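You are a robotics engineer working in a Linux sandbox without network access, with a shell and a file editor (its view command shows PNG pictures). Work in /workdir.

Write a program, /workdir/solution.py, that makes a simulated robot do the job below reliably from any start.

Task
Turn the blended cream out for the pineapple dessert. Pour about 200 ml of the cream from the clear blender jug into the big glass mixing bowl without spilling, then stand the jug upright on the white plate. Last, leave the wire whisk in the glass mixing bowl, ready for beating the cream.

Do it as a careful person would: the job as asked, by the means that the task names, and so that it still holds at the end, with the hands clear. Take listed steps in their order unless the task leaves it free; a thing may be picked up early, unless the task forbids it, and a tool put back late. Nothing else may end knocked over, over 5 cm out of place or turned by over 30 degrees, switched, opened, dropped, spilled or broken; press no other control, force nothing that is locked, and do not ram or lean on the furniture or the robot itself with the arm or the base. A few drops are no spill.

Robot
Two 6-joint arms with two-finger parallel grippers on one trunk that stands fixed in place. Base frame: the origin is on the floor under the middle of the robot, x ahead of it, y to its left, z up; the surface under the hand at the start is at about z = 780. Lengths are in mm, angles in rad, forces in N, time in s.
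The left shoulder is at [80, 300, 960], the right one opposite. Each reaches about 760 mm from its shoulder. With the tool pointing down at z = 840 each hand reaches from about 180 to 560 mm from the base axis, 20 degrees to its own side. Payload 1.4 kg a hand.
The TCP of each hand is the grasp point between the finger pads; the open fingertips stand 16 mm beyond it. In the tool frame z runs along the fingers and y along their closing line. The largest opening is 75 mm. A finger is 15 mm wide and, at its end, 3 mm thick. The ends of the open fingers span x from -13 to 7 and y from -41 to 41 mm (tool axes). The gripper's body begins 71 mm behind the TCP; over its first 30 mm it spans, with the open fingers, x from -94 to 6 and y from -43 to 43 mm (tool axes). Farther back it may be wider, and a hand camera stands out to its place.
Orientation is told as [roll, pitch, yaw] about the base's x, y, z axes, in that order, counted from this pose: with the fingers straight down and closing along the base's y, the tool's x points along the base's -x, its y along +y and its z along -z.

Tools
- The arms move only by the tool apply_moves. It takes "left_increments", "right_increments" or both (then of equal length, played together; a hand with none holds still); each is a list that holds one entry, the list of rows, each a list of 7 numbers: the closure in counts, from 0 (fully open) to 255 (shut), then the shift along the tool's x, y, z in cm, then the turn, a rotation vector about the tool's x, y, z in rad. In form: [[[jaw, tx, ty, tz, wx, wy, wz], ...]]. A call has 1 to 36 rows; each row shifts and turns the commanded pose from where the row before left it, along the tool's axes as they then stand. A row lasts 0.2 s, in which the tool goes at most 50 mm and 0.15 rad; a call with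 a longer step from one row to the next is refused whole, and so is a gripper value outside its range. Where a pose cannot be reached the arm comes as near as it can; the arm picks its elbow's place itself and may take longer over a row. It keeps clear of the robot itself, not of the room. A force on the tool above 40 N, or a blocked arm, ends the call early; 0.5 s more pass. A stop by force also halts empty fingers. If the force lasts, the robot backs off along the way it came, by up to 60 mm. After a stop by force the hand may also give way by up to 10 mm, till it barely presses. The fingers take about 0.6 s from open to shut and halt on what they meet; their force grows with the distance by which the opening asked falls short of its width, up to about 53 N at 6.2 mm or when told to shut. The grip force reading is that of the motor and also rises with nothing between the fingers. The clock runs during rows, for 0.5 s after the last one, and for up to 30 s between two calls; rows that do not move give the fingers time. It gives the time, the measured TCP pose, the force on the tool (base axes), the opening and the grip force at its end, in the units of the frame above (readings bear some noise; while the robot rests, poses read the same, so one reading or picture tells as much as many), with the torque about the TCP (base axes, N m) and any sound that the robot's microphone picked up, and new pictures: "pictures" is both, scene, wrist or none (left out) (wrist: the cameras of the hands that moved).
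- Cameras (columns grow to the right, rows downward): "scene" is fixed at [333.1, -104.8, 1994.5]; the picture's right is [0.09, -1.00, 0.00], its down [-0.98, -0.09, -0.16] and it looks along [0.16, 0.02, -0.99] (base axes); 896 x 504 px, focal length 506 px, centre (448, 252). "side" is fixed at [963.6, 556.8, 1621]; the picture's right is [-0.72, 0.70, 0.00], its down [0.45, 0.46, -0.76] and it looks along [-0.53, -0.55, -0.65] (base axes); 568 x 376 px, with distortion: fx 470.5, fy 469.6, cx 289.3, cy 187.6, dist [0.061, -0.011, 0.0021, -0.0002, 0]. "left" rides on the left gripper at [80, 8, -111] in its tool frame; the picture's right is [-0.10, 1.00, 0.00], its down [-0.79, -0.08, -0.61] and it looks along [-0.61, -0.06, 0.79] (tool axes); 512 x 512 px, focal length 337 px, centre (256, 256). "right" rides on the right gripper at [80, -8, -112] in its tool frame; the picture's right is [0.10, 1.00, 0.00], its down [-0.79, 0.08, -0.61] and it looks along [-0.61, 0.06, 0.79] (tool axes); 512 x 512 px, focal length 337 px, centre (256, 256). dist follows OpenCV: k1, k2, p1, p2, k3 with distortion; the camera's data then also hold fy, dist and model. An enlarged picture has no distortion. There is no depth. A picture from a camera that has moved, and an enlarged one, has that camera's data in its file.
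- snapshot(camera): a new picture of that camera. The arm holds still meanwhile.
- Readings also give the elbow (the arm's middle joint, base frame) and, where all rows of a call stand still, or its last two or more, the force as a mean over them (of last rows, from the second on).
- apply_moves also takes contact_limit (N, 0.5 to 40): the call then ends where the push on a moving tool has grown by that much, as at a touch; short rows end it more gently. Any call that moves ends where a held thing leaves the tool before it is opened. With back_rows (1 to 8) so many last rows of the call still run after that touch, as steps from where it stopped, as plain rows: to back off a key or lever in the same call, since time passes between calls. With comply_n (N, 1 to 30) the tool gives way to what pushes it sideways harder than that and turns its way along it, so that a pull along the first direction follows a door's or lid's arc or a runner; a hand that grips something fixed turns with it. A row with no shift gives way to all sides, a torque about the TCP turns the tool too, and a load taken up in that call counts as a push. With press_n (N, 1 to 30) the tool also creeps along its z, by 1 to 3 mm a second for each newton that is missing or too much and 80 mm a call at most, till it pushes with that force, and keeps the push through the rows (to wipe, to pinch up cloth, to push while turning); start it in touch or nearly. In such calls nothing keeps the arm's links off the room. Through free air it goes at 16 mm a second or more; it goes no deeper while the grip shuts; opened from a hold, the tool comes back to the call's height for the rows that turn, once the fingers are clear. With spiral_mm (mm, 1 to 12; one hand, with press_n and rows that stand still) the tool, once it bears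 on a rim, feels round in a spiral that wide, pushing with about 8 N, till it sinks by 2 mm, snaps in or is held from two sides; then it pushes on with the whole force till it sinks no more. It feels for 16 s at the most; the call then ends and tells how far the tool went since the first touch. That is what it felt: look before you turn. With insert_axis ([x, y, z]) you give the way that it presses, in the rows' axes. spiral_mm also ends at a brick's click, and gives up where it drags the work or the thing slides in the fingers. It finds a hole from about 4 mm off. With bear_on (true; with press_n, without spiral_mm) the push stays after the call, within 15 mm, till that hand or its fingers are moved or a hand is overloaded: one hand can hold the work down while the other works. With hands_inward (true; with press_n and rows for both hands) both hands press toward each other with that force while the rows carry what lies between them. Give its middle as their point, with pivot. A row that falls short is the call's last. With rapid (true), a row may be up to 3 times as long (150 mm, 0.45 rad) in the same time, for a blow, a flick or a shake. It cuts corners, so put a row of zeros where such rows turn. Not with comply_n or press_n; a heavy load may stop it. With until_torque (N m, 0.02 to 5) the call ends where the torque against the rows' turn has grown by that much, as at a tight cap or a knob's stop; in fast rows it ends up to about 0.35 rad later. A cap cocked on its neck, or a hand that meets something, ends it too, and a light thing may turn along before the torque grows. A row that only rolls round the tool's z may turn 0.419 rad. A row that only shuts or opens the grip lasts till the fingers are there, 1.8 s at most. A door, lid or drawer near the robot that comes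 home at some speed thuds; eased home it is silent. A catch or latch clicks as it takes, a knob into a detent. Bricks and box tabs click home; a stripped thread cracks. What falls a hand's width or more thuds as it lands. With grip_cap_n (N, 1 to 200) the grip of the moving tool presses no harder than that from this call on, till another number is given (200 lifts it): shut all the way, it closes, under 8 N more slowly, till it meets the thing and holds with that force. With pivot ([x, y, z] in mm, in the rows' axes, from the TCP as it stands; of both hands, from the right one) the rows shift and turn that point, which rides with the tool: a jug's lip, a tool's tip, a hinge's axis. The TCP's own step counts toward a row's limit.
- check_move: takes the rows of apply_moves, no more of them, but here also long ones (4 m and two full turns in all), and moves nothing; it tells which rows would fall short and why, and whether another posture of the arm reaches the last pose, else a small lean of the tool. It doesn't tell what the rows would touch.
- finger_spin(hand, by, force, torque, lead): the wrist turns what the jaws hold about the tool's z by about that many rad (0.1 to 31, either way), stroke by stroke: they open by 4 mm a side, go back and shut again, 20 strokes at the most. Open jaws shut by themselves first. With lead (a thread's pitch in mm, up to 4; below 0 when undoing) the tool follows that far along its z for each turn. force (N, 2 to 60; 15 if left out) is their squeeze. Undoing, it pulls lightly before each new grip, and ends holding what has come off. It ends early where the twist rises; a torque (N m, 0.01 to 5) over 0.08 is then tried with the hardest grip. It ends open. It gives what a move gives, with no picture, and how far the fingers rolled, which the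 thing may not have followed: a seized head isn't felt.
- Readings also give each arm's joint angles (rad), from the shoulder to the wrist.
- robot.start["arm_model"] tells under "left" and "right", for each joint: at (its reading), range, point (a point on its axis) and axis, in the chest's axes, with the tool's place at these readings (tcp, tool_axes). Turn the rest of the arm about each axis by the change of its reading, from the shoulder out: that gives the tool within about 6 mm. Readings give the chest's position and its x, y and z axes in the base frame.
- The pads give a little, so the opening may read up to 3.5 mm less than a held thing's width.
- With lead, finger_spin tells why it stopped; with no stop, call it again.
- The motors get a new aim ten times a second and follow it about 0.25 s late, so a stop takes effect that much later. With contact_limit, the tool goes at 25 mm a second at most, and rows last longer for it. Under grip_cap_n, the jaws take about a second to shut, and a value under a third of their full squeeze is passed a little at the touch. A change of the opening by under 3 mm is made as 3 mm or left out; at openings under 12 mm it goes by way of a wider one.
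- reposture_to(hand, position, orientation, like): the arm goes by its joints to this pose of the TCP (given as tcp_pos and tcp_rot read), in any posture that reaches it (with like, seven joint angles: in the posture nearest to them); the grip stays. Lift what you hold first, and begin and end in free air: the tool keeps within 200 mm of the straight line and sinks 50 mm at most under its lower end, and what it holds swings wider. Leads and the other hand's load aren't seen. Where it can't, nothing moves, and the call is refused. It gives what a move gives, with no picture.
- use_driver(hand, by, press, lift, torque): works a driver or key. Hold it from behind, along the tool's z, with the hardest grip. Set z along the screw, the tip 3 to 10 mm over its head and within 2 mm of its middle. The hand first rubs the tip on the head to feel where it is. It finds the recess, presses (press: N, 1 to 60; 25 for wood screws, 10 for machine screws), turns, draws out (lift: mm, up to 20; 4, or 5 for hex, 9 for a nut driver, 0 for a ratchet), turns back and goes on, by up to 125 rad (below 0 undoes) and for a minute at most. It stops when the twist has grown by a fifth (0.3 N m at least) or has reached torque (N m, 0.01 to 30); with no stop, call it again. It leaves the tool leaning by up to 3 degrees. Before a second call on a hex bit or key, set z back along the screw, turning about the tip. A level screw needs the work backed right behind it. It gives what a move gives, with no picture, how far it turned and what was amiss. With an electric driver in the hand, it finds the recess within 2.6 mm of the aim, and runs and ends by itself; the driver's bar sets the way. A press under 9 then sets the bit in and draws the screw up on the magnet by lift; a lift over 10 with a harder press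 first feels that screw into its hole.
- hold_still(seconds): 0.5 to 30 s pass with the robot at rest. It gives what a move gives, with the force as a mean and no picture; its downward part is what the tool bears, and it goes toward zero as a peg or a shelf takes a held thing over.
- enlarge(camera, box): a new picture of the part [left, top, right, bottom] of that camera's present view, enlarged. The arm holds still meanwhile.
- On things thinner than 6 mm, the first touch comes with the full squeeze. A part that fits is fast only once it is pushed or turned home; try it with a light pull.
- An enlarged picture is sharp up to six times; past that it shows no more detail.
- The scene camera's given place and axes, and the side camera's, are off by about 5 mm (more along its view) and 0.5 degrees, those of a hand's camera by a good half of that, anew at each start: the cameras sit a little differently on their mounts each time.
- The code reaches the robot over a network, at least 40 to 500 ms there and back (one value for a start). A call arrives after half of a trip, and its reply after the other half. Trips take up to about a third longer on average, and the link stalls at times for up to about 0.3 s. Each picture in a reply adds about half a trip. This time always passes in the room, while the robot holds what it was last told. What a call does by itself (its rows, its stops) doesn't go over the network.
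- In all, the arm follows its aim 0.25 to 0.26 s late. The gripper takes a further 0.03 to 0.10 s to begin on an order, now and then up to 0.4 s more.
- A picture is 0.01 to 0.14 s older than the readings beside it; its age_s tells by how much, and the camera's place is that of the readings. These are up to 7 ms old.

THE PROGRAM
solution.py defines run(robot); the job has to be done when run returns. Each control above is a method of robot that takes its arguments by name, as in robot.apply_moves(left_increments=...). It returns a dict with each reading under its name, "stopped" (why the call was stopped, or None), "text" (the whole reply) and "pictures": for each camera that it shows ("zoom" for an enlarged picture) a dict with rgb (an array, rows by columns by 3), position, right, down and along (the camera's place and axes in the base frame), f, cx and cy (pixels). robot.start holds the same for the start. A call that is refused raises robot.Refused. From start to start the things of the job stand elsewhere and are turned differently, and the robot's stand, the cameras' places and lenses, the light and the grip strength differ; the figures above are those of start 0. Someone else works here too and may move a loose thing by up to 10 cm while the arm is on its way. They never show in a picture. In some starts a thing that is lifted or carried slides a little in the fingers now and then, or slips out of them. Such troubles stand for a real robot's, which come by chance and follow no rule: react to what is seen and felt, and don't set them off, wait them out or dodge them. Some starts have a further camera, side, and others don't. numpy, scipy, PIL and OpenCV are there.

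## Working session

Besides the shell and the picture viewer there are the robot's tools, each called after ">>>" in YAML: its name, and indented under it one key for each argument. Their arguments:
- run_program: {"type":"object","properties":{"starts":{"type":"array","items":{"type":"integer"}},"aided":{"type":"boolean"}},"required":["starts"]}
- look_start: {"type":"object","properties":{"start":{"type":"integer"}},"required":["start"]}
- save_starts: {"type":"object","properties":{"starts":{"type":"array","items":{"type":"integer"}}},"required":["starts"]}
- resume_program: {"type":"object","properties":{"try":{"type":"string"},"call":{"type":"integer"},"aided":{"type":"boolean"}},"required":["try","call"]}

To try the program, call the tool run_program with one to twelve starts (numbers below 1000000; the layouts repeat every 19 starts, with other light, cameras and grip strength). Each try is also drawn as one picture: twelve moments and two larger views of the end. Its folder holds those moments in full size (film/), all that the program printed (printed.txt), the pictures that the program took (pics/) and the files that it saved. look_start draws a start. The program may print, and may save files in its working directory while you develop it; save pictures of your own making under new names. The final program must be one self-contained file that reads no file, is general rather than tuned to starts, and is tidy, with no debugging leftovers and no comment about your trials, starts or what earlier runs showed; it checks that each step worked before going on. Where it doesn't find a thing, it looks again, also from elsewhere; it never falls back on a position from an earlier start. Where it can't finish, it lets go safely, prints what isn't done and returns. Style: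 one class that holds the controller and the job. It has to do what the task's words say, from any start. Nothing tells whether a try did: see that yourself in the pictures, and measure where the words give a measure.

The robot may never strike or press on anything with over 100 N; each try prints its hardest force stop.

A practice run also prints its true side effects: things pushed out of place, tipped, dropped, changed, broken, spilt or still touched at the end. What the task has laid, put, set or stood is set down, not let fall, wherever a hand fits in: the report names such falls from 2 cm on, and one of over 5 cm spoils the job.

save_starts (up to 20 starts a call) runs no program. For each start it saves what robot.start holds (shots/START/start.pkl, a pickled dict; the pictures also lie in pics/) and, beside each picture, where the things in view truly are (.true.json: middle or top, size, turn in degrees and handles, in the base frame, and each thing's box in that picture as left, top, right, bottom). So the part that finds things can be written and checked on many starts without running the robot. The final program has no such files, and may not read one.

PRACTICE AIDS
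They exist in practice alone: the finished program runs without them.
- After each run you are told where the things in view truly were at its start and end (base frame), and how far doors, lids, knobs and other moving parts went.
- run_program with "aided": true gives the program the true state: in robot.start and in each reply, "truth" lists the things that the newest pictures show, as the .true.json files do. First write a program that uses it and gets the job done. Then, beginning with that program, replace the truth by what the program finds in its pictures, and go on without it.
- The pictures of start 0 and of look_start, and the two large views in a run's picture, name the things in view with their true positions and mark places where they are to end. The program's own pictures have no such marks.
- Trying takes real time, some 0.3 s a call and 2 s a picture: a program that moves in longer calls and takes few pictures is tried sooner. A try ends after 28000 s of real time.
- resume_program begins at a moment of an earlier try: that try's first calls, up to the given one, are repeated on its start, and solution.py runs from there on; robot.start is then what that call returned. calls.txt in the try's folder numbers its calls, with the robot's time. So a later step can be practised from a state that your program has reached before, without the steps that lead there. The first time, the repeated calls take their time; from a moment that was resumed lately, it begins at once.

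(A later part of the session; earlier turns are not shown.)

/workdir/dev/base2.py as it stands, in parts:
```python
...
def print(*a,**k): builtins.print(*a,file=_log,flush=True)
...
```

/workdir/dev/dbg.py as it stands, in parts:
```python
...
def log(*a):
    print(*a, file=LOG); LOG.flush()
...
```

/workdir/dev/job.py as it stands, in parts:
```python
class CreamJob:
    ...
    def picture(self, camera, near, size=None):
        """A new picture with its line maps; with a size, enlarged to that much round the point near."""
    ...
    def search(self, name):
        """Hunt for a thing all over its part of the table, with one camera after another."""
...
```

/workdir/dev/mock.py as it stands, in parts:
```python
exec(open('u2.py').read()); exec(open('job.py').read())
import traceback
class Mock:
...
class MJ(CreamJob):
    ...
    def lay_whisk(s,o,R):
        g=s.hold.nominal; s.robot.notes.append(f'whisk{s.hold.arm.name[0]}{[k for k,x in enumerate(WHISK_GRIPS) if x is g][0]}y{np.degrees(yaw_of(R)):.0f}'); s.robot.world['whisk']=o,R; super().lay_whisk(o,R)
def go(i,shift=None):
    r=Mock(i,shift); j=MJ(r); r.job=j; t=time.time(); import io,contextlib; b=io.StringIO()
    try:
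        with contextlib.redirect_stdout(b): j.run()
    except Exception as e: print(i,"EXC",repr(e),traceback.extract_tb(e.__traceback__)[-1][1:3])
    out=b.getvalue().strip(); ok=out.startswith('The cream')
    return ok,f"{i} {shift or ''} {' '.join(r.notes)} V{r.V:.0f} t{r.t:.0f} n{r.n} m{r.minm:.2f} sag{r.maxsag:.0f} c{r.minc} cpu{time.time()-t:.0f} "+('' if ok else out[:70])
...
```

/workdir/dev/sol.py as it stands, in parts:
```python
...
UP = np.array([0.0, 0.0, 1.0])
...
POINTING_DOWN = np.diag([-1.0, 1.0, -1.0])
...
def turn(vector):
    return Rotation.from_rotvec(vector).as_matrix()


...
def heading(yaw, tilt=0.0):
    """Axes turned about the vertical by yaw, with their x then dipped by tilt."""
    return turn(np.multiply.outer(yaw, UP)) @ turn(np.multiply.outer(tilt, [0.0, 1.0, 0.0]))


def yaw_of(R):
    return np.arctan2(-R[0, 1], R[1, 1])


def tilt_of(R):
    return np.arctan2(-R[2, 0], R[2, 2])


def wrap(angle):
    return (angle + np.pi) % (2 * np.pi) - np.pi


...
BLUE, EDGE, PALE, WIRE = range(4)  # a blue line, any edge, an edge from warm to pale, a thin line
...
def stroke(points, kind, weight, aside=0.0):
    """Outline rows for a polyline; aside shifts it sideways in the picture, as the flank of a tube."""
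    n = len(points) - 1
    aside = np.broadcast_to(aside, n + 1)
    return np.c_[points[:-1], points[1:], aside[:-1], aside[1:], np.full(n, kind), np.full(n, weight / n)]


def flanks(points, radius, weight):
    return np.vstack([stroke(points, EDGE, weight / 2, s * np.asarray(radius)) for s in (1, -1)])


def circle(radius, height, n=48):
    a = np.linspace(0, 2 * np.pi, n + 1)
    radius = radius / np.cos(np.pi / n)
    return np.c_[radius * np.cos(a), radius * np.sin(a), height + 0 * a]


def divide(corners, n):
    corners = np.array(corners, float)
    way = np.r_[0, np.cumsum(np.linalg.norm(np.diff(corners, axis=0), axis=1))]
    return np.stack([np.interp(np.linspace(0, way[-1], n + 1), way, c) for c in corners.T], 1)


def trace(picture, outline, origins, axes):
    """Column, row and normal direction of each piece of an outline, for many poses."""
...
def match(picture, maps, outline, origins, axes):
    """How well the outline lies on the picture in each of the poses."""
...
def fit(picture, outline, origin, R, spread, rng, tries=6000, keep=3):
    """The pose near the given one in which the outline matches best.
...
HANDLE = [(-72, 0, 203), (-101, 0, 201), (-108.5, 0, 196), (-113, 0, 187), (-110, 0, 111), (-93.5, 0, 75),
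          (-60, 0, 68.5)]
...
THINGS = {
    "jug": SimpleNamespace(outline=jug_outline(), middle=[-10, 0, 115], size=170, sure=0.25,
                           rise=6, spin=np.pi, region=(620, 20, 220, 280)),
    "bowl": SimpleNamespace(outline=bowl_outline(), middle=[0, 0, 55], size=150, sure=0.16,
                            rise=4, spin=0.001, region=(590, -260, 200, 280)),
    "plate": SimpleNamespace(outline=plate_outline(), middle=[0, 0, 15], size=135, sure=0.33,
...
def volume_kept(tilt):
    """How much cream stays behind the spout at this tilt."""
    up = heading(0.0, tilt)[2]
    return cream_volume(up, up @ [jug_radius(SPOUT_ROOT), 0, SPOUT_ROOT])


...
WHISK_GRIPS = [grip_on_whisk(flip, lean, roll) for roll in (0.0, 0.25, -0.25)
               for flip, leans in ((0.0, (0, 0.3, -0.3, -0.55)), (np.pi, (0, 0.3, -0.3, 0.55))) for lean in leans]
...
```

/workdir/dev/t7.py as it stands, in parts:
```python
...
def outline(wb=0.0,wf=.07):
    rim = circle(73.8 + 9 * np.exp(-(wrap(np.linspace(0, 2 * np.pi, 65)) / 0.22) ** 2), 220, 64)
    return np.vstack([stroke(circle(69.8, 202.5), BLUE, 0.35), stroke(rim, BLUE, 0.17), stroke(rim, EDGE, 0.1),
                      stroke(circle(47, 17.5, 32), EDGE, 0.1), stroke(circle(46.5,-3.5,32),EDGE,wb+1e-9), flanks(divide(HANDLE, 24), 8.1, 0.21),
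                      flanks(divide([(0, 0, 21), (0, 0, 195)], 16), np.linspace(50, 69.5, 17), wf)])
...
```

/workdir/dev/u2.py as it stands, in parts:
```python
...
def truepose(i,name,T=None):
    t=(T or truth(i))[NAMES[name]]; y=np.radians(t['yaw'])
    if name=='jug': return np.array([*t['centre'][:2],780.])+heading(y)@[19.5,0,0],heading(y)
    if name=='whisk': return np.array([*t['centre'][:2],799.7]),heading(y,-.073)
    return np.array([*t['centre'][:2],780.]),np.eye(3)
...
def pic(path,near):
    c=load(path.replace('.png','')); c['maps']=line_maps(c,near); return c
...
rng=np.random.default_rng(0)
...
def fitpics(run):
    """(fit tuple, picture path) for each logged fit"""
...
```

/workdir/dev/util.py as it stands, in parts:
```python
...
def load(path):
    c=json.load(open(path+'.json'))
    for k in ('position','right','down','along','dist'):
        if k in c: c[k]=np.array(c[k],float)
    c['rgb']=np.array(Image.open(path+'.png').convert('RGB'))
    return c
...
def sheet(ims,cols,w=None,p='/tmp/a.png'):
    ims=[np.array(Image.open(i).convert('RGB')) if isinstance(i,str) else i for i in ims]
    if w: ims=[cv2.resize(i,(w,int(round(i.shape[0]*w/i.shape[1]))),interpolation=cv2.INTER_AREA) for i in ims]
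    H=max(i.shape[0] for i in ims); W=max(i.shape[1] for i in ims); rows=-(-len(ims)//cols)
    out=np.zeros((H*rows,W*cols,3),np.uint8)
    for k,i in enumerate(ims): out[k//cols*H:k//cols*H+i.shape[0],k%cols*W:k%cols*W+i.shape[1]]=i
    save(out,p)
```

View /tmp/a.png

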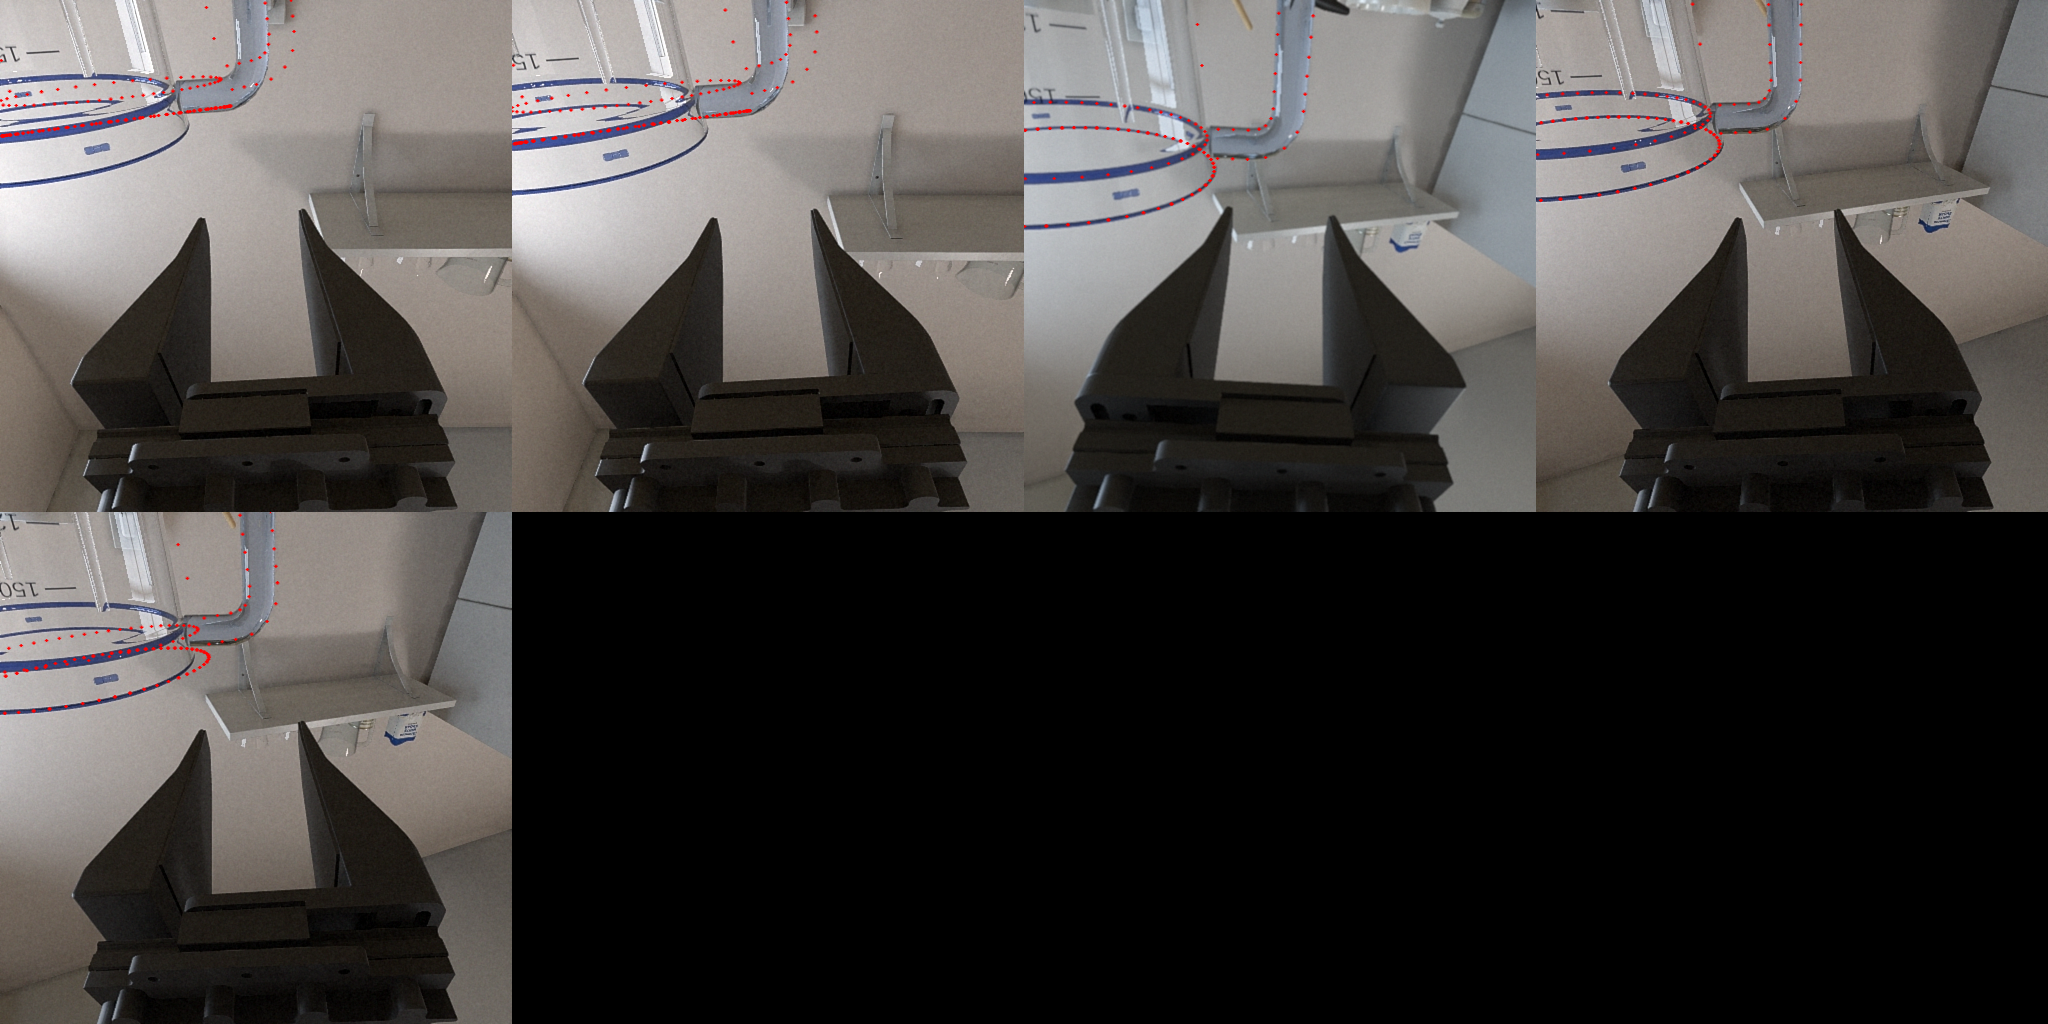

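```bash
cd /workdir/dev; nproc; cat > t14.py <<'EOF'
exec(open('u2.py').read())
from multiprocessing import Pool
rim = circle(73.8 + 9 * np.exp(-(wrap(np.linspace(0, 2 * np.pi, 65)) / 0.22) ** 2), 220, 64)
def outl(wb,wr,we,wh):
    return np.vstack([stroke(circle(69.8, 202.5), BLUE, wb), stroke(rim, BLUE, wr), stroke(rim,EDGE,we), flanks(divide(HANDLE, 24), 8.1, wh),
                      flanks(divide([(0, 0, 21), (0, 0, 195)], 10), np.linspace(50, 69.5, 11), 0.07)])
O=outl(.2,.45,.05,.25); D=pickle.load(open('sights.pkl','rb')); g=np.array([-60,0,190.])
def fit2(picture, outline, origin, R, spread, rng, tries=6000, keep=3, swing=False):
    maps, spread = picture["maps"], np.array(spread, float)
    middle = R @ np.average(outline[:, :3], 0, np.abs(outline[:, 9]))
    pivot = picture['position']-origin if swing else middle
    wide = spread > [45, 45, 45, 1.5, 1.5, 1.5]
    def poses(x):
        x = x * spread
        turns = turn(x[:, 3:] * [1, 1, 0]) @ turn(x[:, 3:] * UP)
        return origin + pivot + x[:, :3] - turns @ pivot, turns @ R
    def value(x, level):
        return match(picture, maps[level], outline, *poses(x)) - 0.002 * (x * x) @ ~wide
    seeds = np.where(wide, rng.uniform(-1, 1, (tries, 6)), rng.normal(size=(tries, 6)))
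    promise = np.concatenate([value(x, 0) for x in np.array_split(seeds, tries // 500)])
    step = np.minimum(1, np.array([10, 10, 10, 0.12, 0.12, 0.12]) / spread)
    if swing: step=step*swing
    results = []
    for _ in range(keep):
        x, cover = seeds[promise.argmax()], np.diag(step ** 2)
        promise[np.linalg.norm((seeds - x) / step, axis=1) < (3 if not swing else 2.5)] = -np.inf
        for level in [0] * 6 + [1] * 7 + [2] * 7:
            trials = x + rng.normal(size=(200, 6)) @ np.linalg.cholesky(cover + 1e-10 * np.eye(6)).T
            best = trials[np.argsort(-value(trials, level))[:18]]
            cover = 0.35 * cover + 0.78 * (best - x).T @ (best - x) / len(best)
            x = best.mean(0)
        results.append((value(x[None], 2)[0], x))
    score, x = max(results, key=lambda result: result[0])
    origins, axes = poses(x[None])
    return SimpleNamespace(origin=origins[0], R=axes[0], score=score, picture=picture)
def one(d):
    run,p,n,o0,R0=d[:5]; c=pic(p,o0+R0@THINGS['jug'].middle); out=[]
    for name,f in V.items():
        t=time.time(); rs=[f(c,o0,R0,np.random.default_rng(s)) for s in range(3)]
        out.append([(match(c,c['maps'][2],O,r.origin[None],r.R[None])[0],r.origin+r.R@g,(time.time()-t)/3) for r in rs])
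    b=max((x for o in out for x in o),key=lambda x:x[0])
    return run,b[0],[sum(np.linalg.norm(x[1]-b[1])>7 for x in o) for o in out],[o[0][2] for o in out],(b[1]-o0-R0@g).round()
V={'old':lambda c,o,R,r:fit(c,O,o+10*UP,R,[18,18,12,.07,.07,.07],r,12000,3),
   'cam':lambda c,o,R,r:fit2(c,O,o+3*UP,R,[13,13,10,.06,.06,.06],r,60000,12,.4),
   'cam.2':lambda c,o,R,r:fit2(c,O,o+3*UP,R,[13,13,10,.06,.06,.06],r,60000,12,.25),
   'obj':lambda c,o,R,r:fit2(c,O,o+3*UP,R,[16,16,18,.06,.06,.06],r,60000,12)}
if __name__=='__main__':
    D=[d for k,d in enumerate(D) if d[0]=='030_start35' or k%3==0]
    with Pool(4) as P: R=P.map(one,D)
    for r in R: print(r[0],'%.2f'%r[1],r[2],r[4])
    print(list(V),np.sum([r[2] for r in R],0),np.mean([r[3] for r in R],0))
EOF
OMP_NUM_THREADS=1 python t14.py
```

```text
2
030_start22 0.28 [np.int64(0), np.int64(0), np.int64(0), np.int64(0)] [ 3. 11. 15.]
030_start25 0.27 [np.int64(0), np.int64(0), np.int64(0), np.int64(0)] [-11.  -6.  11.]
030_start27 0.29 [np.int64(0), np.int64(0), np.int64(0), np.int64(0)] [ 8.  3. 18.]
030_start31 0.29 [np.int64(0), np.int64(0), np.int64(0), np.int64(0)] [10.  8. 22.]
030_start33 0.25 [np.int64(0), np.int64(0), np.int64(0), np.int64(0)] [ 3. 15.  7.]
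030_start34 0.26 [np.int64(0), np.int64(0), np.int64(0), np.int64(0)] [ 5.  9. -1.]
030_start35 0.26 [np.int64(2), np.int64(0), np.int64(0), np.int64(0)] [  8.   2. -30.]
030_start35 0.27 [np.int64(0), np.int64(0), np.int64(0), np.int64(0)] [ 10.   4. -29.]
030_start35 0.25 [np.int64(0), np.int64(0), np.int64(0), np.int64(0)] [-0. -1.  0.]
030_start35 0.28 [np.int64(2), np.int64(0), np.int64(0), np.int64(0)] [ 10.   3. -24.]
030_start35 0.29 [np.int64(3), np.int64(0), np.int64(0), np.int64(3)] [  5.   5. -25.]
030_start36 0.32 [np.int64(0), np.int64(0), np.int64(0), np.int64(0)] [13.  6.  4.]
030_start37 0.27 [np.int64(0), np.int64(3), np.int64(3), np.int64(0)] [-0. 18. -3.]
032_start30 0.35 [np.int64(0), np.int64(0), np.int64(0), np.int64(0)] [-5.  4. 17.]
032_start7 0.27 [np.int64(0), np.int64(0), np.int64(0), np.int64(0)] [ 2. -3. -4.]
029_start2 0.33 [np.int64(0), np.int64(0), np.int64(0), np.int64(0)] [-24.  -6.  23.]
029_start7 0.34 [np.int64(0), np.int64(0), np.int64(0), np.int64(0)] [  3. -16.  20.]
029_start7 0.30 [np.int64(0), np.int64(0), np.int64(0), np.int64(0)] [ -3. -10.  -5.]
029_start9 0.24 [np.int64(0), np.int64(0), np.int64(0), np.int64(0)] [-2. 12.  2.]
['old', 'cam', 'cam.2', 'obj'] [7 3 3 3] [1.52 6.63 6.57 6.86]
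```

```bash
cd /workdir/dev; cat > pours.py <<'EOF'
exec(open('u2.py').read())
import re
for run in sys.argv[1:]:
  for d in sorted(glob.glob(f'/workdir/runs/{run}_*')):
    L=open(d+'/log.txt').read().split('\n'); out=[]; last=None
    for l in L:
        m=re.search(r'measure_standing -> ([\d.]+)',l)
        if m: out.append('U%.0f'%float(m[1]))
        m=re.search(r'fit jug f\d+ \(.* t([-\d.]+) s',l)
        if m and last is not None: last.append(float(m[1]))
        m=re.search(r'\] pour_to \S+ (\S+)',l)
        if m: last=[]
        m=re.search(r'pour_to -> (\S+)',l)
        if m: out.append('[%s ~%.0f'%(' '.join('%.1f'%t for t in last[-3:]),volume_kept(np.radians(last[-1])))); last=None
        m=re.search(r'measure_cream -> \(([\d.]+), ([\d.]+)',l)
        if m and out and out[-1][0]=='[' and out[-1][-1]!=']': out[-1]+=' W%.0f/%s]'%(float(m[1]),m[2])
    b=[float(x) for x in re.findall(r'fit bowl f\d{4} .*\) ([\d.]+) d',open(d+'/log.txt').read())]
    print(d.split('/')[-1],' '.join(out),'| bowl',b[:1],b[-2:],min(b or [0]))
EOF
python pours.py 030 029 028 2>&1 | cut -c1-260
```

```text
030_start22 U275 [73.2 75.1 76.2 ~94 W104/0.40] [74.8 75.7 76.3 ~92 W107/0.39] [76.6 77.9 78.1 ~60 W63/0.39] U59 | bowl [0.238] [0.275, 0.292] 0.226
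030_start23 U262 U264 | bowl [0.27] [0.28, 0.275] 0.254
030_start25 U287 [72.8 74.9 75.4 ~109 W105/0.33] [75.1 76.2 76.3 ~92 W87/0.35] U85 | bowl [0.242] [0.252, 0.26] 0.21
030_start27 U284 [70.1 72.4 75.6 ~105 W118/0.35] [75.2 76.7 77.8 ~65 W72/0.33] U69 | bowl [0.231] [0.268, 0.283] 0.231
030_start30 U257 U258 | bowl [0.213] [0.269, 0.274] 0.213
030_start31 U255 [76.3 77.1 77.5 ~70 W75/0.33] [74.4 76.8 78.6 ~52 W59/0.32] U59 | bowl [0.261] [0.278, 0.265] 0.225
030_start32 U255 [75.5 77.2 77.4 ~72 W88/0.20] U67 | bowl [0.351] [0.137, 0.127] 0.125
030_start33 U288 [74.9 75.1 75.4 ~109 W113/0.35] [72.2 74.7 76.7 ~84 W87/0.33] U84 | bowl [0.196] [0.269, 0.284] 0.196
030_start34 U292 [73.1 73.9 75.3 ~111 W115/0.40] [72.2 74.2 77.0 ~79 W80/0.36] U78 | bowl [0.252] [0.243, 0.284] 0.243
030_start35 U287 [74.4 75.0 75.7 ~103 W107/0.19] [74.9 76.2 77.3 ~74 W78/0.19] U83 | bowl [0.296] [0.285, 0.281] 0.203
030_start36 U275 [75.8 75.8 76.1 ~95 W89/0.40] [73.6 75.7 77.2 ~75 W71/0.38] U71 | bowl [0.263] [0.263, 0.298] 0.237
030_start37 U274 [75.3 75.5 76.7 ~84 W75/0.33] U75 | bowl [0.223] [0.271, 0.295] 0.223
029_start0 U250 [73.8 73.8 79.3 ~41 U47 | bowl [0.335] [0.181, 0.22] 0.181
029_start1 U252 U253 | bowl [0.254] [0.265, 0.26] 0.254
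029_start10 U296 [74.5 74.8 75.4 ~109 U104 | bowl [0.312] [0.284, 0.287] 0.219
029_start2 U247 [76.9 77.4 78.2 ~58 [74.9 77.2 79.5 ~39 U45 | bowl [0.188] [0.259, 0.258] 0.188
029_start7 U293 [71.6 74.5 75.2 ~113 [72.7 75.4 76.3 ~92 U86 | bowl [0.29] [0.25, 0.281] 0.176
029_start9 U287 [72.1 74.4 75.4 ~109 [72.8 75.4 76.4 ~90 U91 | bowl [0.283] [0.269, 0.287] 0.196
028_start5 [74.9 74.7 75.4 ~109 [72.9 76.2 76.3 ~92 | bowl [0.339] [0.24, 0.218] 0.178
```

```bash
cd /workdir/runs; for s in 22 34; do echo == $s; sed -n '/pour_to/,/CHECKPOINT pour/p' 030_start$s/log.txt | grep "fit jug\|pour_to\|measure_cream ->" | sed 's/fit jug f[0-9]* //; s/ d \[.*//' | cut -c1-80 | paste -sd' ' | sed 's/  */ /g' | fold -w 250; done
```

```text
== 22
 [69|141s] pour_to 0.79 1.33 [71] (425 -467 910 y45.6 t64.4 s1.3) 0.269 [73] (430 -465 916 y45.0 t65.7 s-0.3) 0.235 [76] (431 -465 923 y46.2 t67.8 s2.8) 0.244 [78] (430 -471 925 y44.9 t70.5 s0.5) 0.244 [80] (430 -473 933 y45.8 t73.2 s3.4) 0.222 [82] 
(431 -475 938 y45.2 t75.1 s0.9) 0.220 [84] (435 -473 943 y45.3 t76.2 s0.9) 0.201 pour_to -> 1.33 [88] (441 -465 893 y46.2 t58.3 s2.5) 0.258 measure_cream -> (104.00, 0.40) [91] (438 -460 902 y50.3 t56.6 s1.0) 0.272 [92|193s] pour_to 0.87 1.33 [94] (4
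37 -469 936 y51.3 t71.5 s1.6) 0.218 [96] (435 -460 937 y50.6 t73.0 s-0.1) 0.210 [99] (437 -466 939 y49.1 t74.8 s-3.1) 0.196 [101] (437 -462 944 y50.2 t75.7 s0.2) 0.190 [103] (436 -459 947 y50.7 t76.3 s1.5) 0.195 pour_to -> 1.33 [107] (443 -455 889 y4
8.6 t57.3 s-2.2) 0.233 measure_cream -> (107.00, 0.39) [108|232s] pour_to 0.87 1.36 [110] (437 -482 932 y48.9 t70.8 s-0.3) 0.210 [112] (433 -450 944 y50.1 t73.6 s-3.6) 0.193 [114] (437 -452 937 y51.1 t72.3 s0.2) 0.194 [116] (433 -455 940 y50.5 t72.2 
s0.2) 0.208 [118] (432 -456 937 y50.5 t71.8 s1.4) 0.217 [120] (435 -461 931 y50.4 t71.6 s0.5) 0.216 [123] (430 -460 937 y51.1 t74.6 s3.4) 0.230 [125] (432 -465 939 y50.4 t76.6 s2.0) 0.224 [127] (432 -461 945 y50.1 t77.9 s0.0) 0.215 [129] (432 -459 94
6 y50.3 t78.1 s-0.1) 0.211 pour_to -> 1.36 [133] (434 -447 890 y50.8 t57.2 s1.5) 0.265 measure_cream -> (63.00, 0.39)
== 34
 [41|80s] pour_to 0.61 1.31 [43] (352 -503 914 y34.8 t63.5 s0.8) 0.471 [45] (350 -509 914 y34.6 t65.0 s-0.8) 0.441 [48] (346 -506 915 y34.8 t68.0 s-0.6) 0.453 [50] (346 -502 921 y34.3 t70.2 s-1.1) 0.440 [52] (344 -504 925 y34.8 t73.1 s-0.6) 0.447 [54
] (347 -502 930 y34.6 t73.9 s-0.6) 0.436 [56] (346 -503 934 y34.8 t75.3 s-0.6) 0.442 pour_to -> 1.31 [60] (356 -500 893 y35.1 t58.5 s0.1) 0.477 measure_cream -> (115.00, 0.40) [63|126s] pour_to 0.61 1.34 [65] (346 -497 931 y34.3 t70.4 s-1.1) 0.456 [6
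7] (351 -502 933 y34.8 t72.2 s-0.2) 0.456 [70] (356 -493 938 y35.2 t74.2 s0.3) 0.445 [72] (355 -492 944 y35.4 t77.0 s1.2) 0.428 pour_to -> 1.34 [76] (362 -490 898 y35.8 t58.3 s1.0) 0.476 measure_cream -> (80.00, 0.36)
```

```bash
cd /workdir/dev; cat > t15.py <<'EOF'
exec(open('u2.py').read())
for d in sorted(glob.glob('/workdir/runs/030_*'))+sorted(glob.glob('/workdir/runs/029_*')):
    run=d.split('/')[-1]; bowl=None
    for f,p in fitpics(run):
        if f[1]=='bowl' and f[9]['f']>400 and f[4][0]<45: bowl=f
        if f[1]=='whisk' and f[4][0]==14 and f[2][2]>880 and f[8] is not None:
            c=pic(p,f[2]); Y=heading(yaw_of(f[3])); T=np.array(f[8]['centre']); B=np.r_[bowl[8]['centre'][:2],780]; b=np.r_[bowl[5][:2],780]
            r=fit(c,THINGS['whisk'].outline,f[2],f[3],[11,11,11,.05,.05,.06],rng,20000,4)
            true=Y.T@(T-B)
            print(run,'ray',(Y.T@c['along']).round(1),'true',true.round(),'err prior',(Y.T@(f[2]-b)-true).round(),'old',(Y.T@(f[5]-b)-true).round(),'iso',(Y.T@(r.origin-b)-true).round(),'tilt %.0f sc %.2f'%(np.degrees(tilt_of(r.R)),r.score),'bowl err',(Y.T@(b-B)).round()[:2])
EOF
python t15.py
```

```text
030_start22 ray [-0.9  0.  -0.4] true [-25.  45. 112.] err prior [-24. -25.  22.] old [12. -8. 12.] iso [-24.  -7.  -5.] tilt 35 sc 0.50 bowl err [15. 21.]
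030_start25 ray [-0.2  0.9 -0.4] true [-31. -26. 130.] err prior [-24.  26.   4.] old [-12.   9.  -3.] iso [ -9.  20. -11.] tilt 27 sc 0.51 bowl err [ 12. -32.]
030_start27 ray [ 0.7 -0.7 -0.3] true [-60. -23. 129.] err prior [9. 6. 5.] old [-2. -0. -0.] iso [ 16. -13.  -7.] tilt 40 sc 0.35 bowl err [-13.   3.]
030_start31 ray [-0.7  0.6 -0.5] true [-13.  -0. 153.] err prior [-41.   8. -19.] old [-44.  16. -22.] iso [-35.  12. -17.] tilt 16 sc 0.48 bowl err [14. -4.]
030_start33 ray [ 0.8 -0.5 -0.3] true [-46. -37. 133.] err prior [-1. 11.  1.] old [16. -3.  3.] iso [8. 1. 3.] tilt 38 sc 0.32 bowl err [ 1. -1.]
030_start34 ray [ 0.9  0.1 -0.3] true [-32.  11. 119.] err prior [-13.  -9.  15.] old [-40. -15.  12.] iso [-14.  -5.   4.] tilt 35 sc 0.35 bowl err [19.  7.]
030_start35 ray [ 0.8  0.5 -0.3] true [-59. -22. 138.] err prior [ 5. 10. -4.] old [-2.  1. -6.] iso [ 17.  12. -14.] tilt 32 sc 0.36 bowl err [-16.  -6.]
030_start36 ray [-0.8  0.5 -0.2] true [-43.   8. 142.] err prior [-11.  -4.  -8.] old [  0.  -2. -10.] iso [ -2.  -1. -10.] tilt 25 sc 0.38 bowl err [11.  1.]
030_start37 ray [ 0.9 -0.1 -0.3] true [-60.  -7. 118.] err prior [10.  1. 16.] old [-4. -0.  9.] iso [23.  3. -2.] tilt 36 sc 0.27 bowl err [-11.   5.]
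029_start0 ray [-0.1 -0.1 -1. ] true [-28.  15. 132.] err prior [-25. -10.   2.] old [-7.  4.  2.] iso [-9. -1. -7.] tilt 27 sc 0.40 bowl err [1. 7.]
029_start10 ray [ 0.7  0.6 -0.4] true [-56.  23. 100.] err prior [  4. -23.  34.] old [ 1. -4. 36.] iso [-26. -21.  11.] tilt 35 sc 0.26 bowl err [ 9. 20.]
029_start7 ray [-0.9 -0.1 -0.4] true [-31.  19. 151.] err prior [-23.  -4. -17.] old [-33. -12. -16.] iso [-34. -11. -13.] tilt 27 sc 0.48 bowl err [25. -6.]
029_start9 ray [-0.7  0.6 -0.4] true [-42.  16. 133.] err prior [-10.  -4.   1.] old [-14.   6.   3.] iso [-9.  1.  7.] tilt 29 sc 0.44 bowl err [0. 1.]
```

```bash
cd /workdir/dev; cat > t16.py <<'EOF'
exec(open('mock.py').read().split("if __name__")[0])
S0=pickle.load(open('../shots/0/start.pkl','rb'))
def cam(h,p,R):
    c=dict(S0['pictures'][h]); p0=np.array(S0[h+'_tcp_pos']); R0=Rotation.from_euler('xyz',S0[h+'_tcp_rot']).as_matrix()@POINTING_DOWN; M=R@R0.T
    c['position']=p+M@(np.array(c['position'])-p0)
    for k in ('right','down','along'): c[k]=M@np.array(c[k])
    return c
ims=[]
def lay(s,o,R):
    g=s.hold.nominal; h=s.hold.arm.name; k=[k for k,x in enumerate(WHISK_GRIPS) if x is g][0]; out=[]
    for up in (110,55):
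        c=cam(h,o+R@g.point+up*UP,R@g.axes); O=THINGS['bowl'].outline; u,v,_=trace(c,O,s.seen['bowl'][0][None],np.eye(3)[None])
        out.append('%.2f'%(((u>0)&(u<512)&(v>0)&(v<512))[0]@O[:,9]))
    print(h,k,out,'tool z',(heading(yaw_of(R)).T@R@g.axes)[:,2].round(2)); s.robot.world['whisk']=o,R; CreamJob.lay_whisk(s,o,R)
MJ.lay_whisk=lay
for i in range(19): print(go(i)[0],end=' ')
EOF
sed -i 's/with contextlib.redirect_stdout(b): j.run()/with contextlib.redirect_stdout(b): j.run()\n        if os.environ.get("SHOW"): print(b.getvalue()[:-90])/; s/^import traceback/import traceback,os/' mock.py; SHOW=1 python t16.py | grep tool | sed 's/^True//; s/^False//'
```

```text
right 5 ['0.00', '0.02'] tool z [-0.76 -0.1
 right 2 ['1.00', '1.00'] tool z [-0.28 -0.3
 right 7 ['0.00', '0.01'] tool z [-0.89  0.0
 right 5 ['0.00', '0.02'] tool z [-0.77 -0.2
 right 5 ['0.00', '0.02'] tool z [-0.75 -0.0
 right 5 ['0.00', '0.02'] tool z [-0.76 -0.1
 right 5 ['0.00', '0.02'] tool z [-0.75  0. 
 right 2 ['1.00', '1.00'] tool z [-0.32 -0.4
 right 2 ['1.00', '1.00'] tool z [-0.32 -0.4
 left 9 ['0.31', '0.10'] tool z [-0.3   0.23 -0.93]
right 15 ['0.00', '0.00'] tool z [-0.89  0.0
 right 5 ['0.00', '0.01'] tool z [-0.76 -0.1
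 right 7 ['0.00', '0.02'] tool z [-0.9   0.1
 right 7 ['0.00', '0.00'] tool z [-0.9  -0.1
 right 5 ['0.00', '0.02'] tool z [-0.76 -0.1
 right 18 ['1.00', '1.00'] tool z [-0.42  0.4
 right 5 ['0.00', '0.02'] tool z [-0.75 -0.0
 right 7 ['0.00', '0.02'] tool z [-0.9   0.1
 right 2 ['1.00', '1.00'] tool z [-0.28  0.3
 right 5 ['0.00', '0.02'] tool z [-0.76 -0.1
```

```bash
cd /workdir/runs; for s in 34 31; do sed -n '/lay_whisk/,/in_bowl/p' 030_start$s/log.txt | cut -c1-170; done; cd ../dev; python - <<'EOF'
exec(open('u2.py').read())
ims=[]
for run in ('030_start34','030_start31'):
    L=fitpics(run); k=[i for i,(f,p) in enumerate(L) if f[1]=='whisk' and f[4][0]==14][-1]
    for f,p in L[k:k+3]: ims.append(p); print(run,f[0],f[1],f[8] and f[8]['centre'])
sheet(ims,3,600)
EOF
```

```text
  [141|312s] lay_whisk [587.0, -326.22, 863.67] <3x3>
    [142] right at [ 635. -241.  966.] err [ 6. 11.  2.] [ 1.6 -0.9  1. ] lag 13 gap 20.0 F [8.5, 1.9, 2.8]
    [143] right at [ 633. -241.  966.] err [ 4. 11.  2.] [ 1.7 -1.2  0.9] lag 21 gap 20.0 F [-0.5, 3.1, -1.2]
    [144] fit whisk f1604 (597 -300 911 y-124.6 t34.9 s12.6) 0.339 d [-24.  -6. -14.] [4.6 7.6 1.9]
    [145] right at [ 632. -246.  965.] err [13. 32. 21.] [ 4.  -4.6  3.3] lag 49 gap 20.0 F [4.2, 5.3, 2.1]
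    [146] right at [ 634. -253.  930.] err [14. 24. 29.] [ 2.6 -5.6  3.2] lag 48 gap 20.0 F [2.3, 5.6, 4.3]
    [146|325s] let_go right WHISK_GRIPS12
      [147] right at [ 633. -251.  929.] err [-0.  3. -1.] [ 0.4 -0.3  0.4] lag 11 gap 20.0 F [-0.9, 1.4, -0.8]
      [148] right at [ 631. -258.  925.] err [-2. -5. -5.] [-0.6  0.4 -0.7] lag 5 gap 39.8 F [2.8, 0.4, 0.3]
      [149] right at [ 623. -258.  940.] err [ 3.  1. -5.] [-0.2  0.3 -0.3] lag 6 gap 39.8 F [8.7, 0.7, 0.3]
      [150] right at [ 605. -267.  960.] err [ 4.  1. -6.] [-0.2  0.3 -0.3] lag 7 gap 39.8 F [1.8, 0.5, -0.5]
      [151] right at [ 574. -281.  997.] err [ 4.  1. -4.] [-0.2  0.3 -0.4] lag 6 gap 39.8 F [5.1, 0.7, 1.5]
  [153|337s] in_bowl
  [138|311s] lay_whisk [640.67, -377.05, 863.67] <3x3>
    [139] right at [ 656. -463.  970.] err [ 2. -5.  5.] [ 0.1 -1.1 -0.3] lag 8 gap 19.6 F [6.6, -1.0, 3.4]
    [140] right at [ 655. -463.  970.] err [ 1. -5.  6.] [ 0.1 -1.4 -0.3] lag 13 gap 19.6 F [1.9, -1.8, 1.9]
    [141] fit whisk f1618 (633 -382 911 y107.9 t15.7 s-21.2) 0.453 d [-2.  9. -1.] [ -5.4 -12.2  -2.3]
    [142] right at [ 659. -463.  969.] err [ -1. -10.  24.] [ 0.  -2.5 -0.5] lag 31 gap 19.6 F [-2.2, -3.0, 4.8]
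    [143] right at [ 658. -476.  929.] err [ -3. -23.  27.] [-2.4 -3.3 -3.8] lag 41 gap 19.6 F [-0.4, -4.7, 4.1]
    [143|324s] let_go right WHISK_GRIPS7
      [144] right at [ 655. -480.  929.] err [-3. -4. -0.] [-0.6  0.1 -0.9] lag 8 gap 19.6 F [1.6, -1.5, 0.5]
      [145] right at [ 655. -476.  928.] err [-3. -0. -1.] [-0.6  0.3 -0.6] lag 5 gap 39.6 F [-3.2, -1.1, -0.4]
      [146] right at [ 652. -458.  927.] err [  2.  -1. -11.] [0.1 0.6 0.2] lag 11 gap 39.6 F [4.4, -1.2, -0.1]
      [147] right at [ 640. -434.  937.] err [ -0.  -1. -10.] [0.2 0.8 0.1] lag 11 gap 39.6 F [12.1, -0.6, -0.8]
      [148] right at [ 624. -392.  954.] err [  1.  -2. -12.] [0.2 1.  0.1] lag 13 gap 39.6 F [1.4, -0.6, -2.3]
      [149] right at [ 617. -382.  986.] err [ -2.  -1. -14.] [0.2 1.4 0.2] lag 14 gap 39.6 F [-0.9, -2.1, -2.6]
  [150|338s] in_bowl
030_start34 144 whisk [592.0, -322.0, 899.0]
030_start34 154 bowl [558.0, -369.0, 830.0]
030_start34 155 whisk [588.0, -328.0, 871.0]
030_start31 141 whisk [636.0, -350.0, 933.0]
030_start31 151 bowl [637.0, -330.0, 830.0]
030_start31 152 whisk [648.0, -381.0, 869.0]
```

View /tmp/a.png

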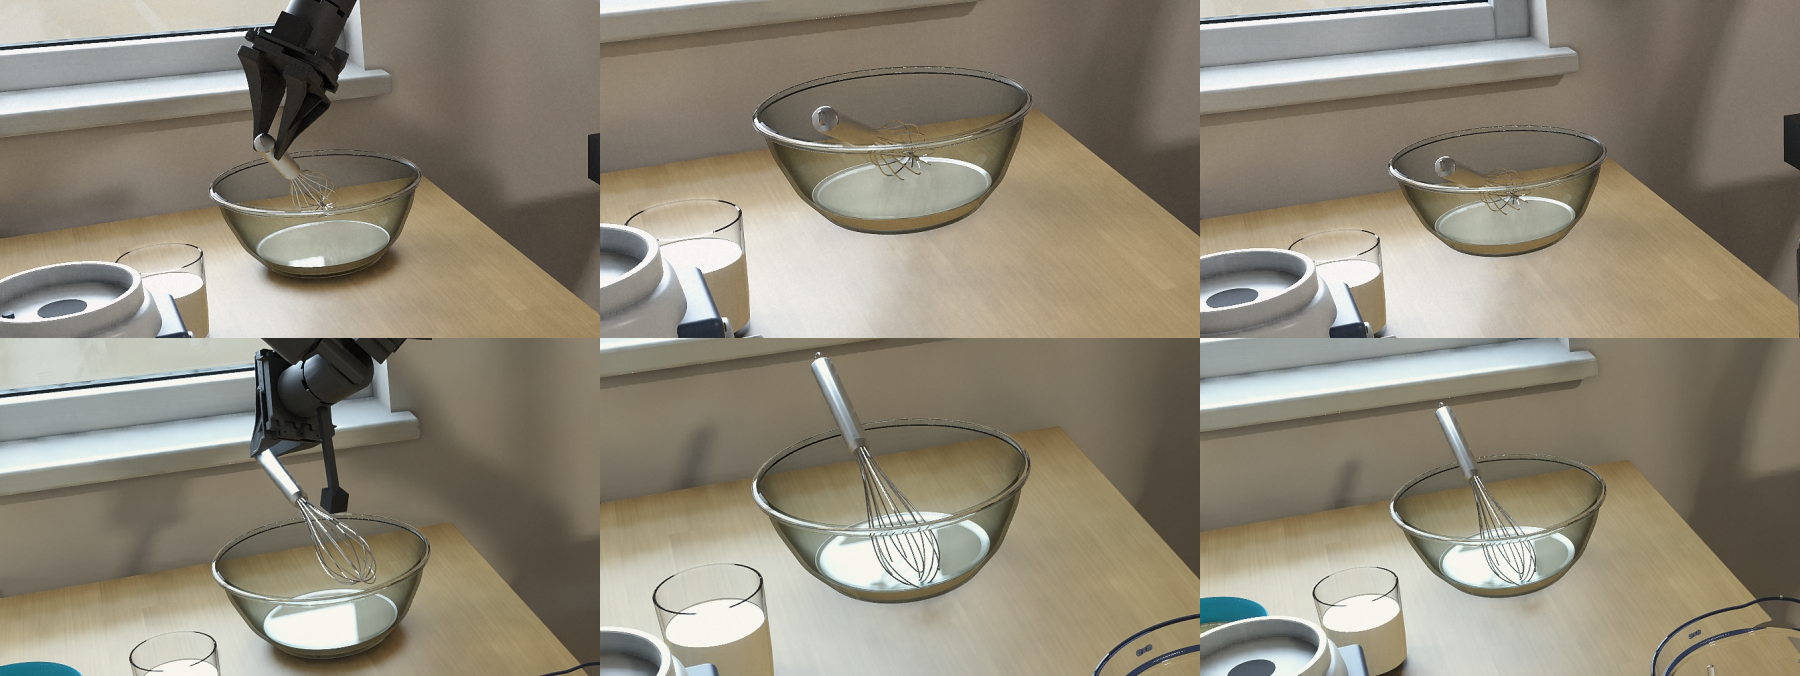

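```bash
cd /workdir/dev; cat > t17.py <<'EOF'
exec(open('u2.py').read())
exec(open('job.py').read())
def bo(s,fl=2.4):
    axis = divide([(0, 0, 10), (0, 0, 90)], 12)
    rings = ((114.5*s, 99, 64, 0.15), (47.5, 3, 32, 0.12), (65, 6, 32, 0.15))
    return np.vstack([stroke(circle(r, h, n), EDGE, weight) for r, h, n, weight in rings]
                     + [flanks(circle(116.2*s, 100, 64), fl, 0.43),
                        flanks(axis, s*np.interp(axis[:, 2], [10, 37, 63, 90], [68, 92, 104.5, 111.5]), 0.15)])
rows=[]
for d in sorted(glob.glob('/workdir/runs/030_*'))+sorted(glob.glob('/workdir/runs/029_*')):
    run=d.split('/')[-1]; i=int(run.split('start')[1]); first={}
    for f,p in fitpics(run):
        if f[1] in ('jug','bowl','plate') and f[9]['position'][2]>1200 and f[9]['f']>1100 and f[4][0]<45 and f[1] not in first and f[9]['f']>400: first[f[1]]=(f,p)
    out=run[4:]
    for n in ('jug','plate','bowl'):
        if n not in first: continue
        f,p=first[n]; o,R=truepose(i,n); c=pic(p,o); ray=o+60*UP-c['position']; dist=np.linalg.norm(ray); ray/=dist; up=UP-ray*ray[2]; up/=np.linalg.norm(up); B=np.array([ray,np.cross(up,ray),up])
        e=lambda r:' '.join('%3.0f'%x for x in B@(r.origin-o))
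        r=fit(c,THINGS[n].outline,f[5],f[6],[15,15,12,.008,.008,.05],rng,12000,5)
        out+=f' | {n[0]} '+e(r)
        if n=='bowl':
            out+=' %.2f was '%r.score+e(SimpleNamespace(origin=f[5]))
            for s in (1.007,1.014):
                r=fit(c,bo(s),f[5],f[6],[15,15,12,.008,.008,.05],rng,12000,5); out+=' s:%.0f %.2f'%(ray@(r.origin-o),r.score)
    print(out,'el %.0f d %.0f'%(np.degrees(np.arcsin(-ray[2])),dist))
EOF
python t17.py
```

```text
start22 | j  13 -19   5 | p   4 -16   2 | b  -5 -19   2 0.27 was  -3 -19   2 s:-3 0.28 s:7 0.27 el 20 d 1655
start23 | j  11   1   1 | p   6   2   1 | b   6   2  -5 0.28 was   6   2  -5 s:9 0.29 s:19 0.28 el 23 d 1282
start25 | j  -5   2  -8 | p -10  -2 -11 | b -11   4 -14 0.25 was -14   4 -14 s:-9 0.24 s:-3 0.24 el 23 d 1263
start27 | j  12  -3   1 | p   3  -3   4 | b   3  -3  -5 0.25 was   3  -3  -5 s:8 0.25 s:9 0.25 el 19 d 1132
start30 | j   3  10  -1 | p  -2   8  -4 | b -26  16  -5 0.22 was -23  16  -5 s:-20 0.22 s:-19 0.21 el 23 d 1173
start31 | j   7  -3  -5 | p   4  -4  -5 | b  -4  -3  -9 0.27 was  -8  -3 -10 s:6 0.28 s:12 0.28 el 25 d 1259
start32 | j  -2   1  -9 | p  -3   5 -10 | b -10  -7  -8 0.37 was  -8  -7  -8 s:-3 0.38 s:3 0.38 el 69 d 1087
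start33 | j  17   1   6 | p   7   5   6 | b   6  -0   7 0.22 was   8  -1   7 s:14 0.23 s:20 0.22 el 21 d 1132
start34 | j   7   3  14 | p   2   4  10 | b   1   2  13 0.27 was   4   3  13 s:6 0.28 s:3 0.28 el 19 d 1309
start35 | j   4   3  -4 | p  -0   3  -6 | b   9   3  -7 0.32 was   1   3  -7 s:12 0.32 s:17 0.32 el 21 d 1216
start36 el 21 d 1216
start37 | j   5   8   6 | p  -6   5   1 | b -11   7   2 0.24 was  -4   7   2 s:-4 0.24 s:-3 0.23 el 19 d 1199
start0 | j  -1  -6  -4 | p  -5   2  -3 | b  -5  -8  -2 0.35 was  -4  -8  -2 s:-4 0.35 s:2 0.36 el 73 d 1206
start1 el 73 d 1206
start10 | j  14   7  11 | p  17   9   8 | b  -8  11   5 0.32 was   2  12   5 s:2 0.31 s:8 0.32 el 20 d 1610
start2 el 20 d 1610
start7 | j  -4   8  -3 | p  -6  10  -4 | b  -8   9  -7 0.29 was  -8   9  -7 s:0 0.28 s:1 0.27 el 24 d 1585
start9 | j  12  -0  10 | p   6   2   8 | b  -2  -2   6 0.28 was   4  -2   6 s:9 0.27 s:13 0.26 el 20 d 1300
```

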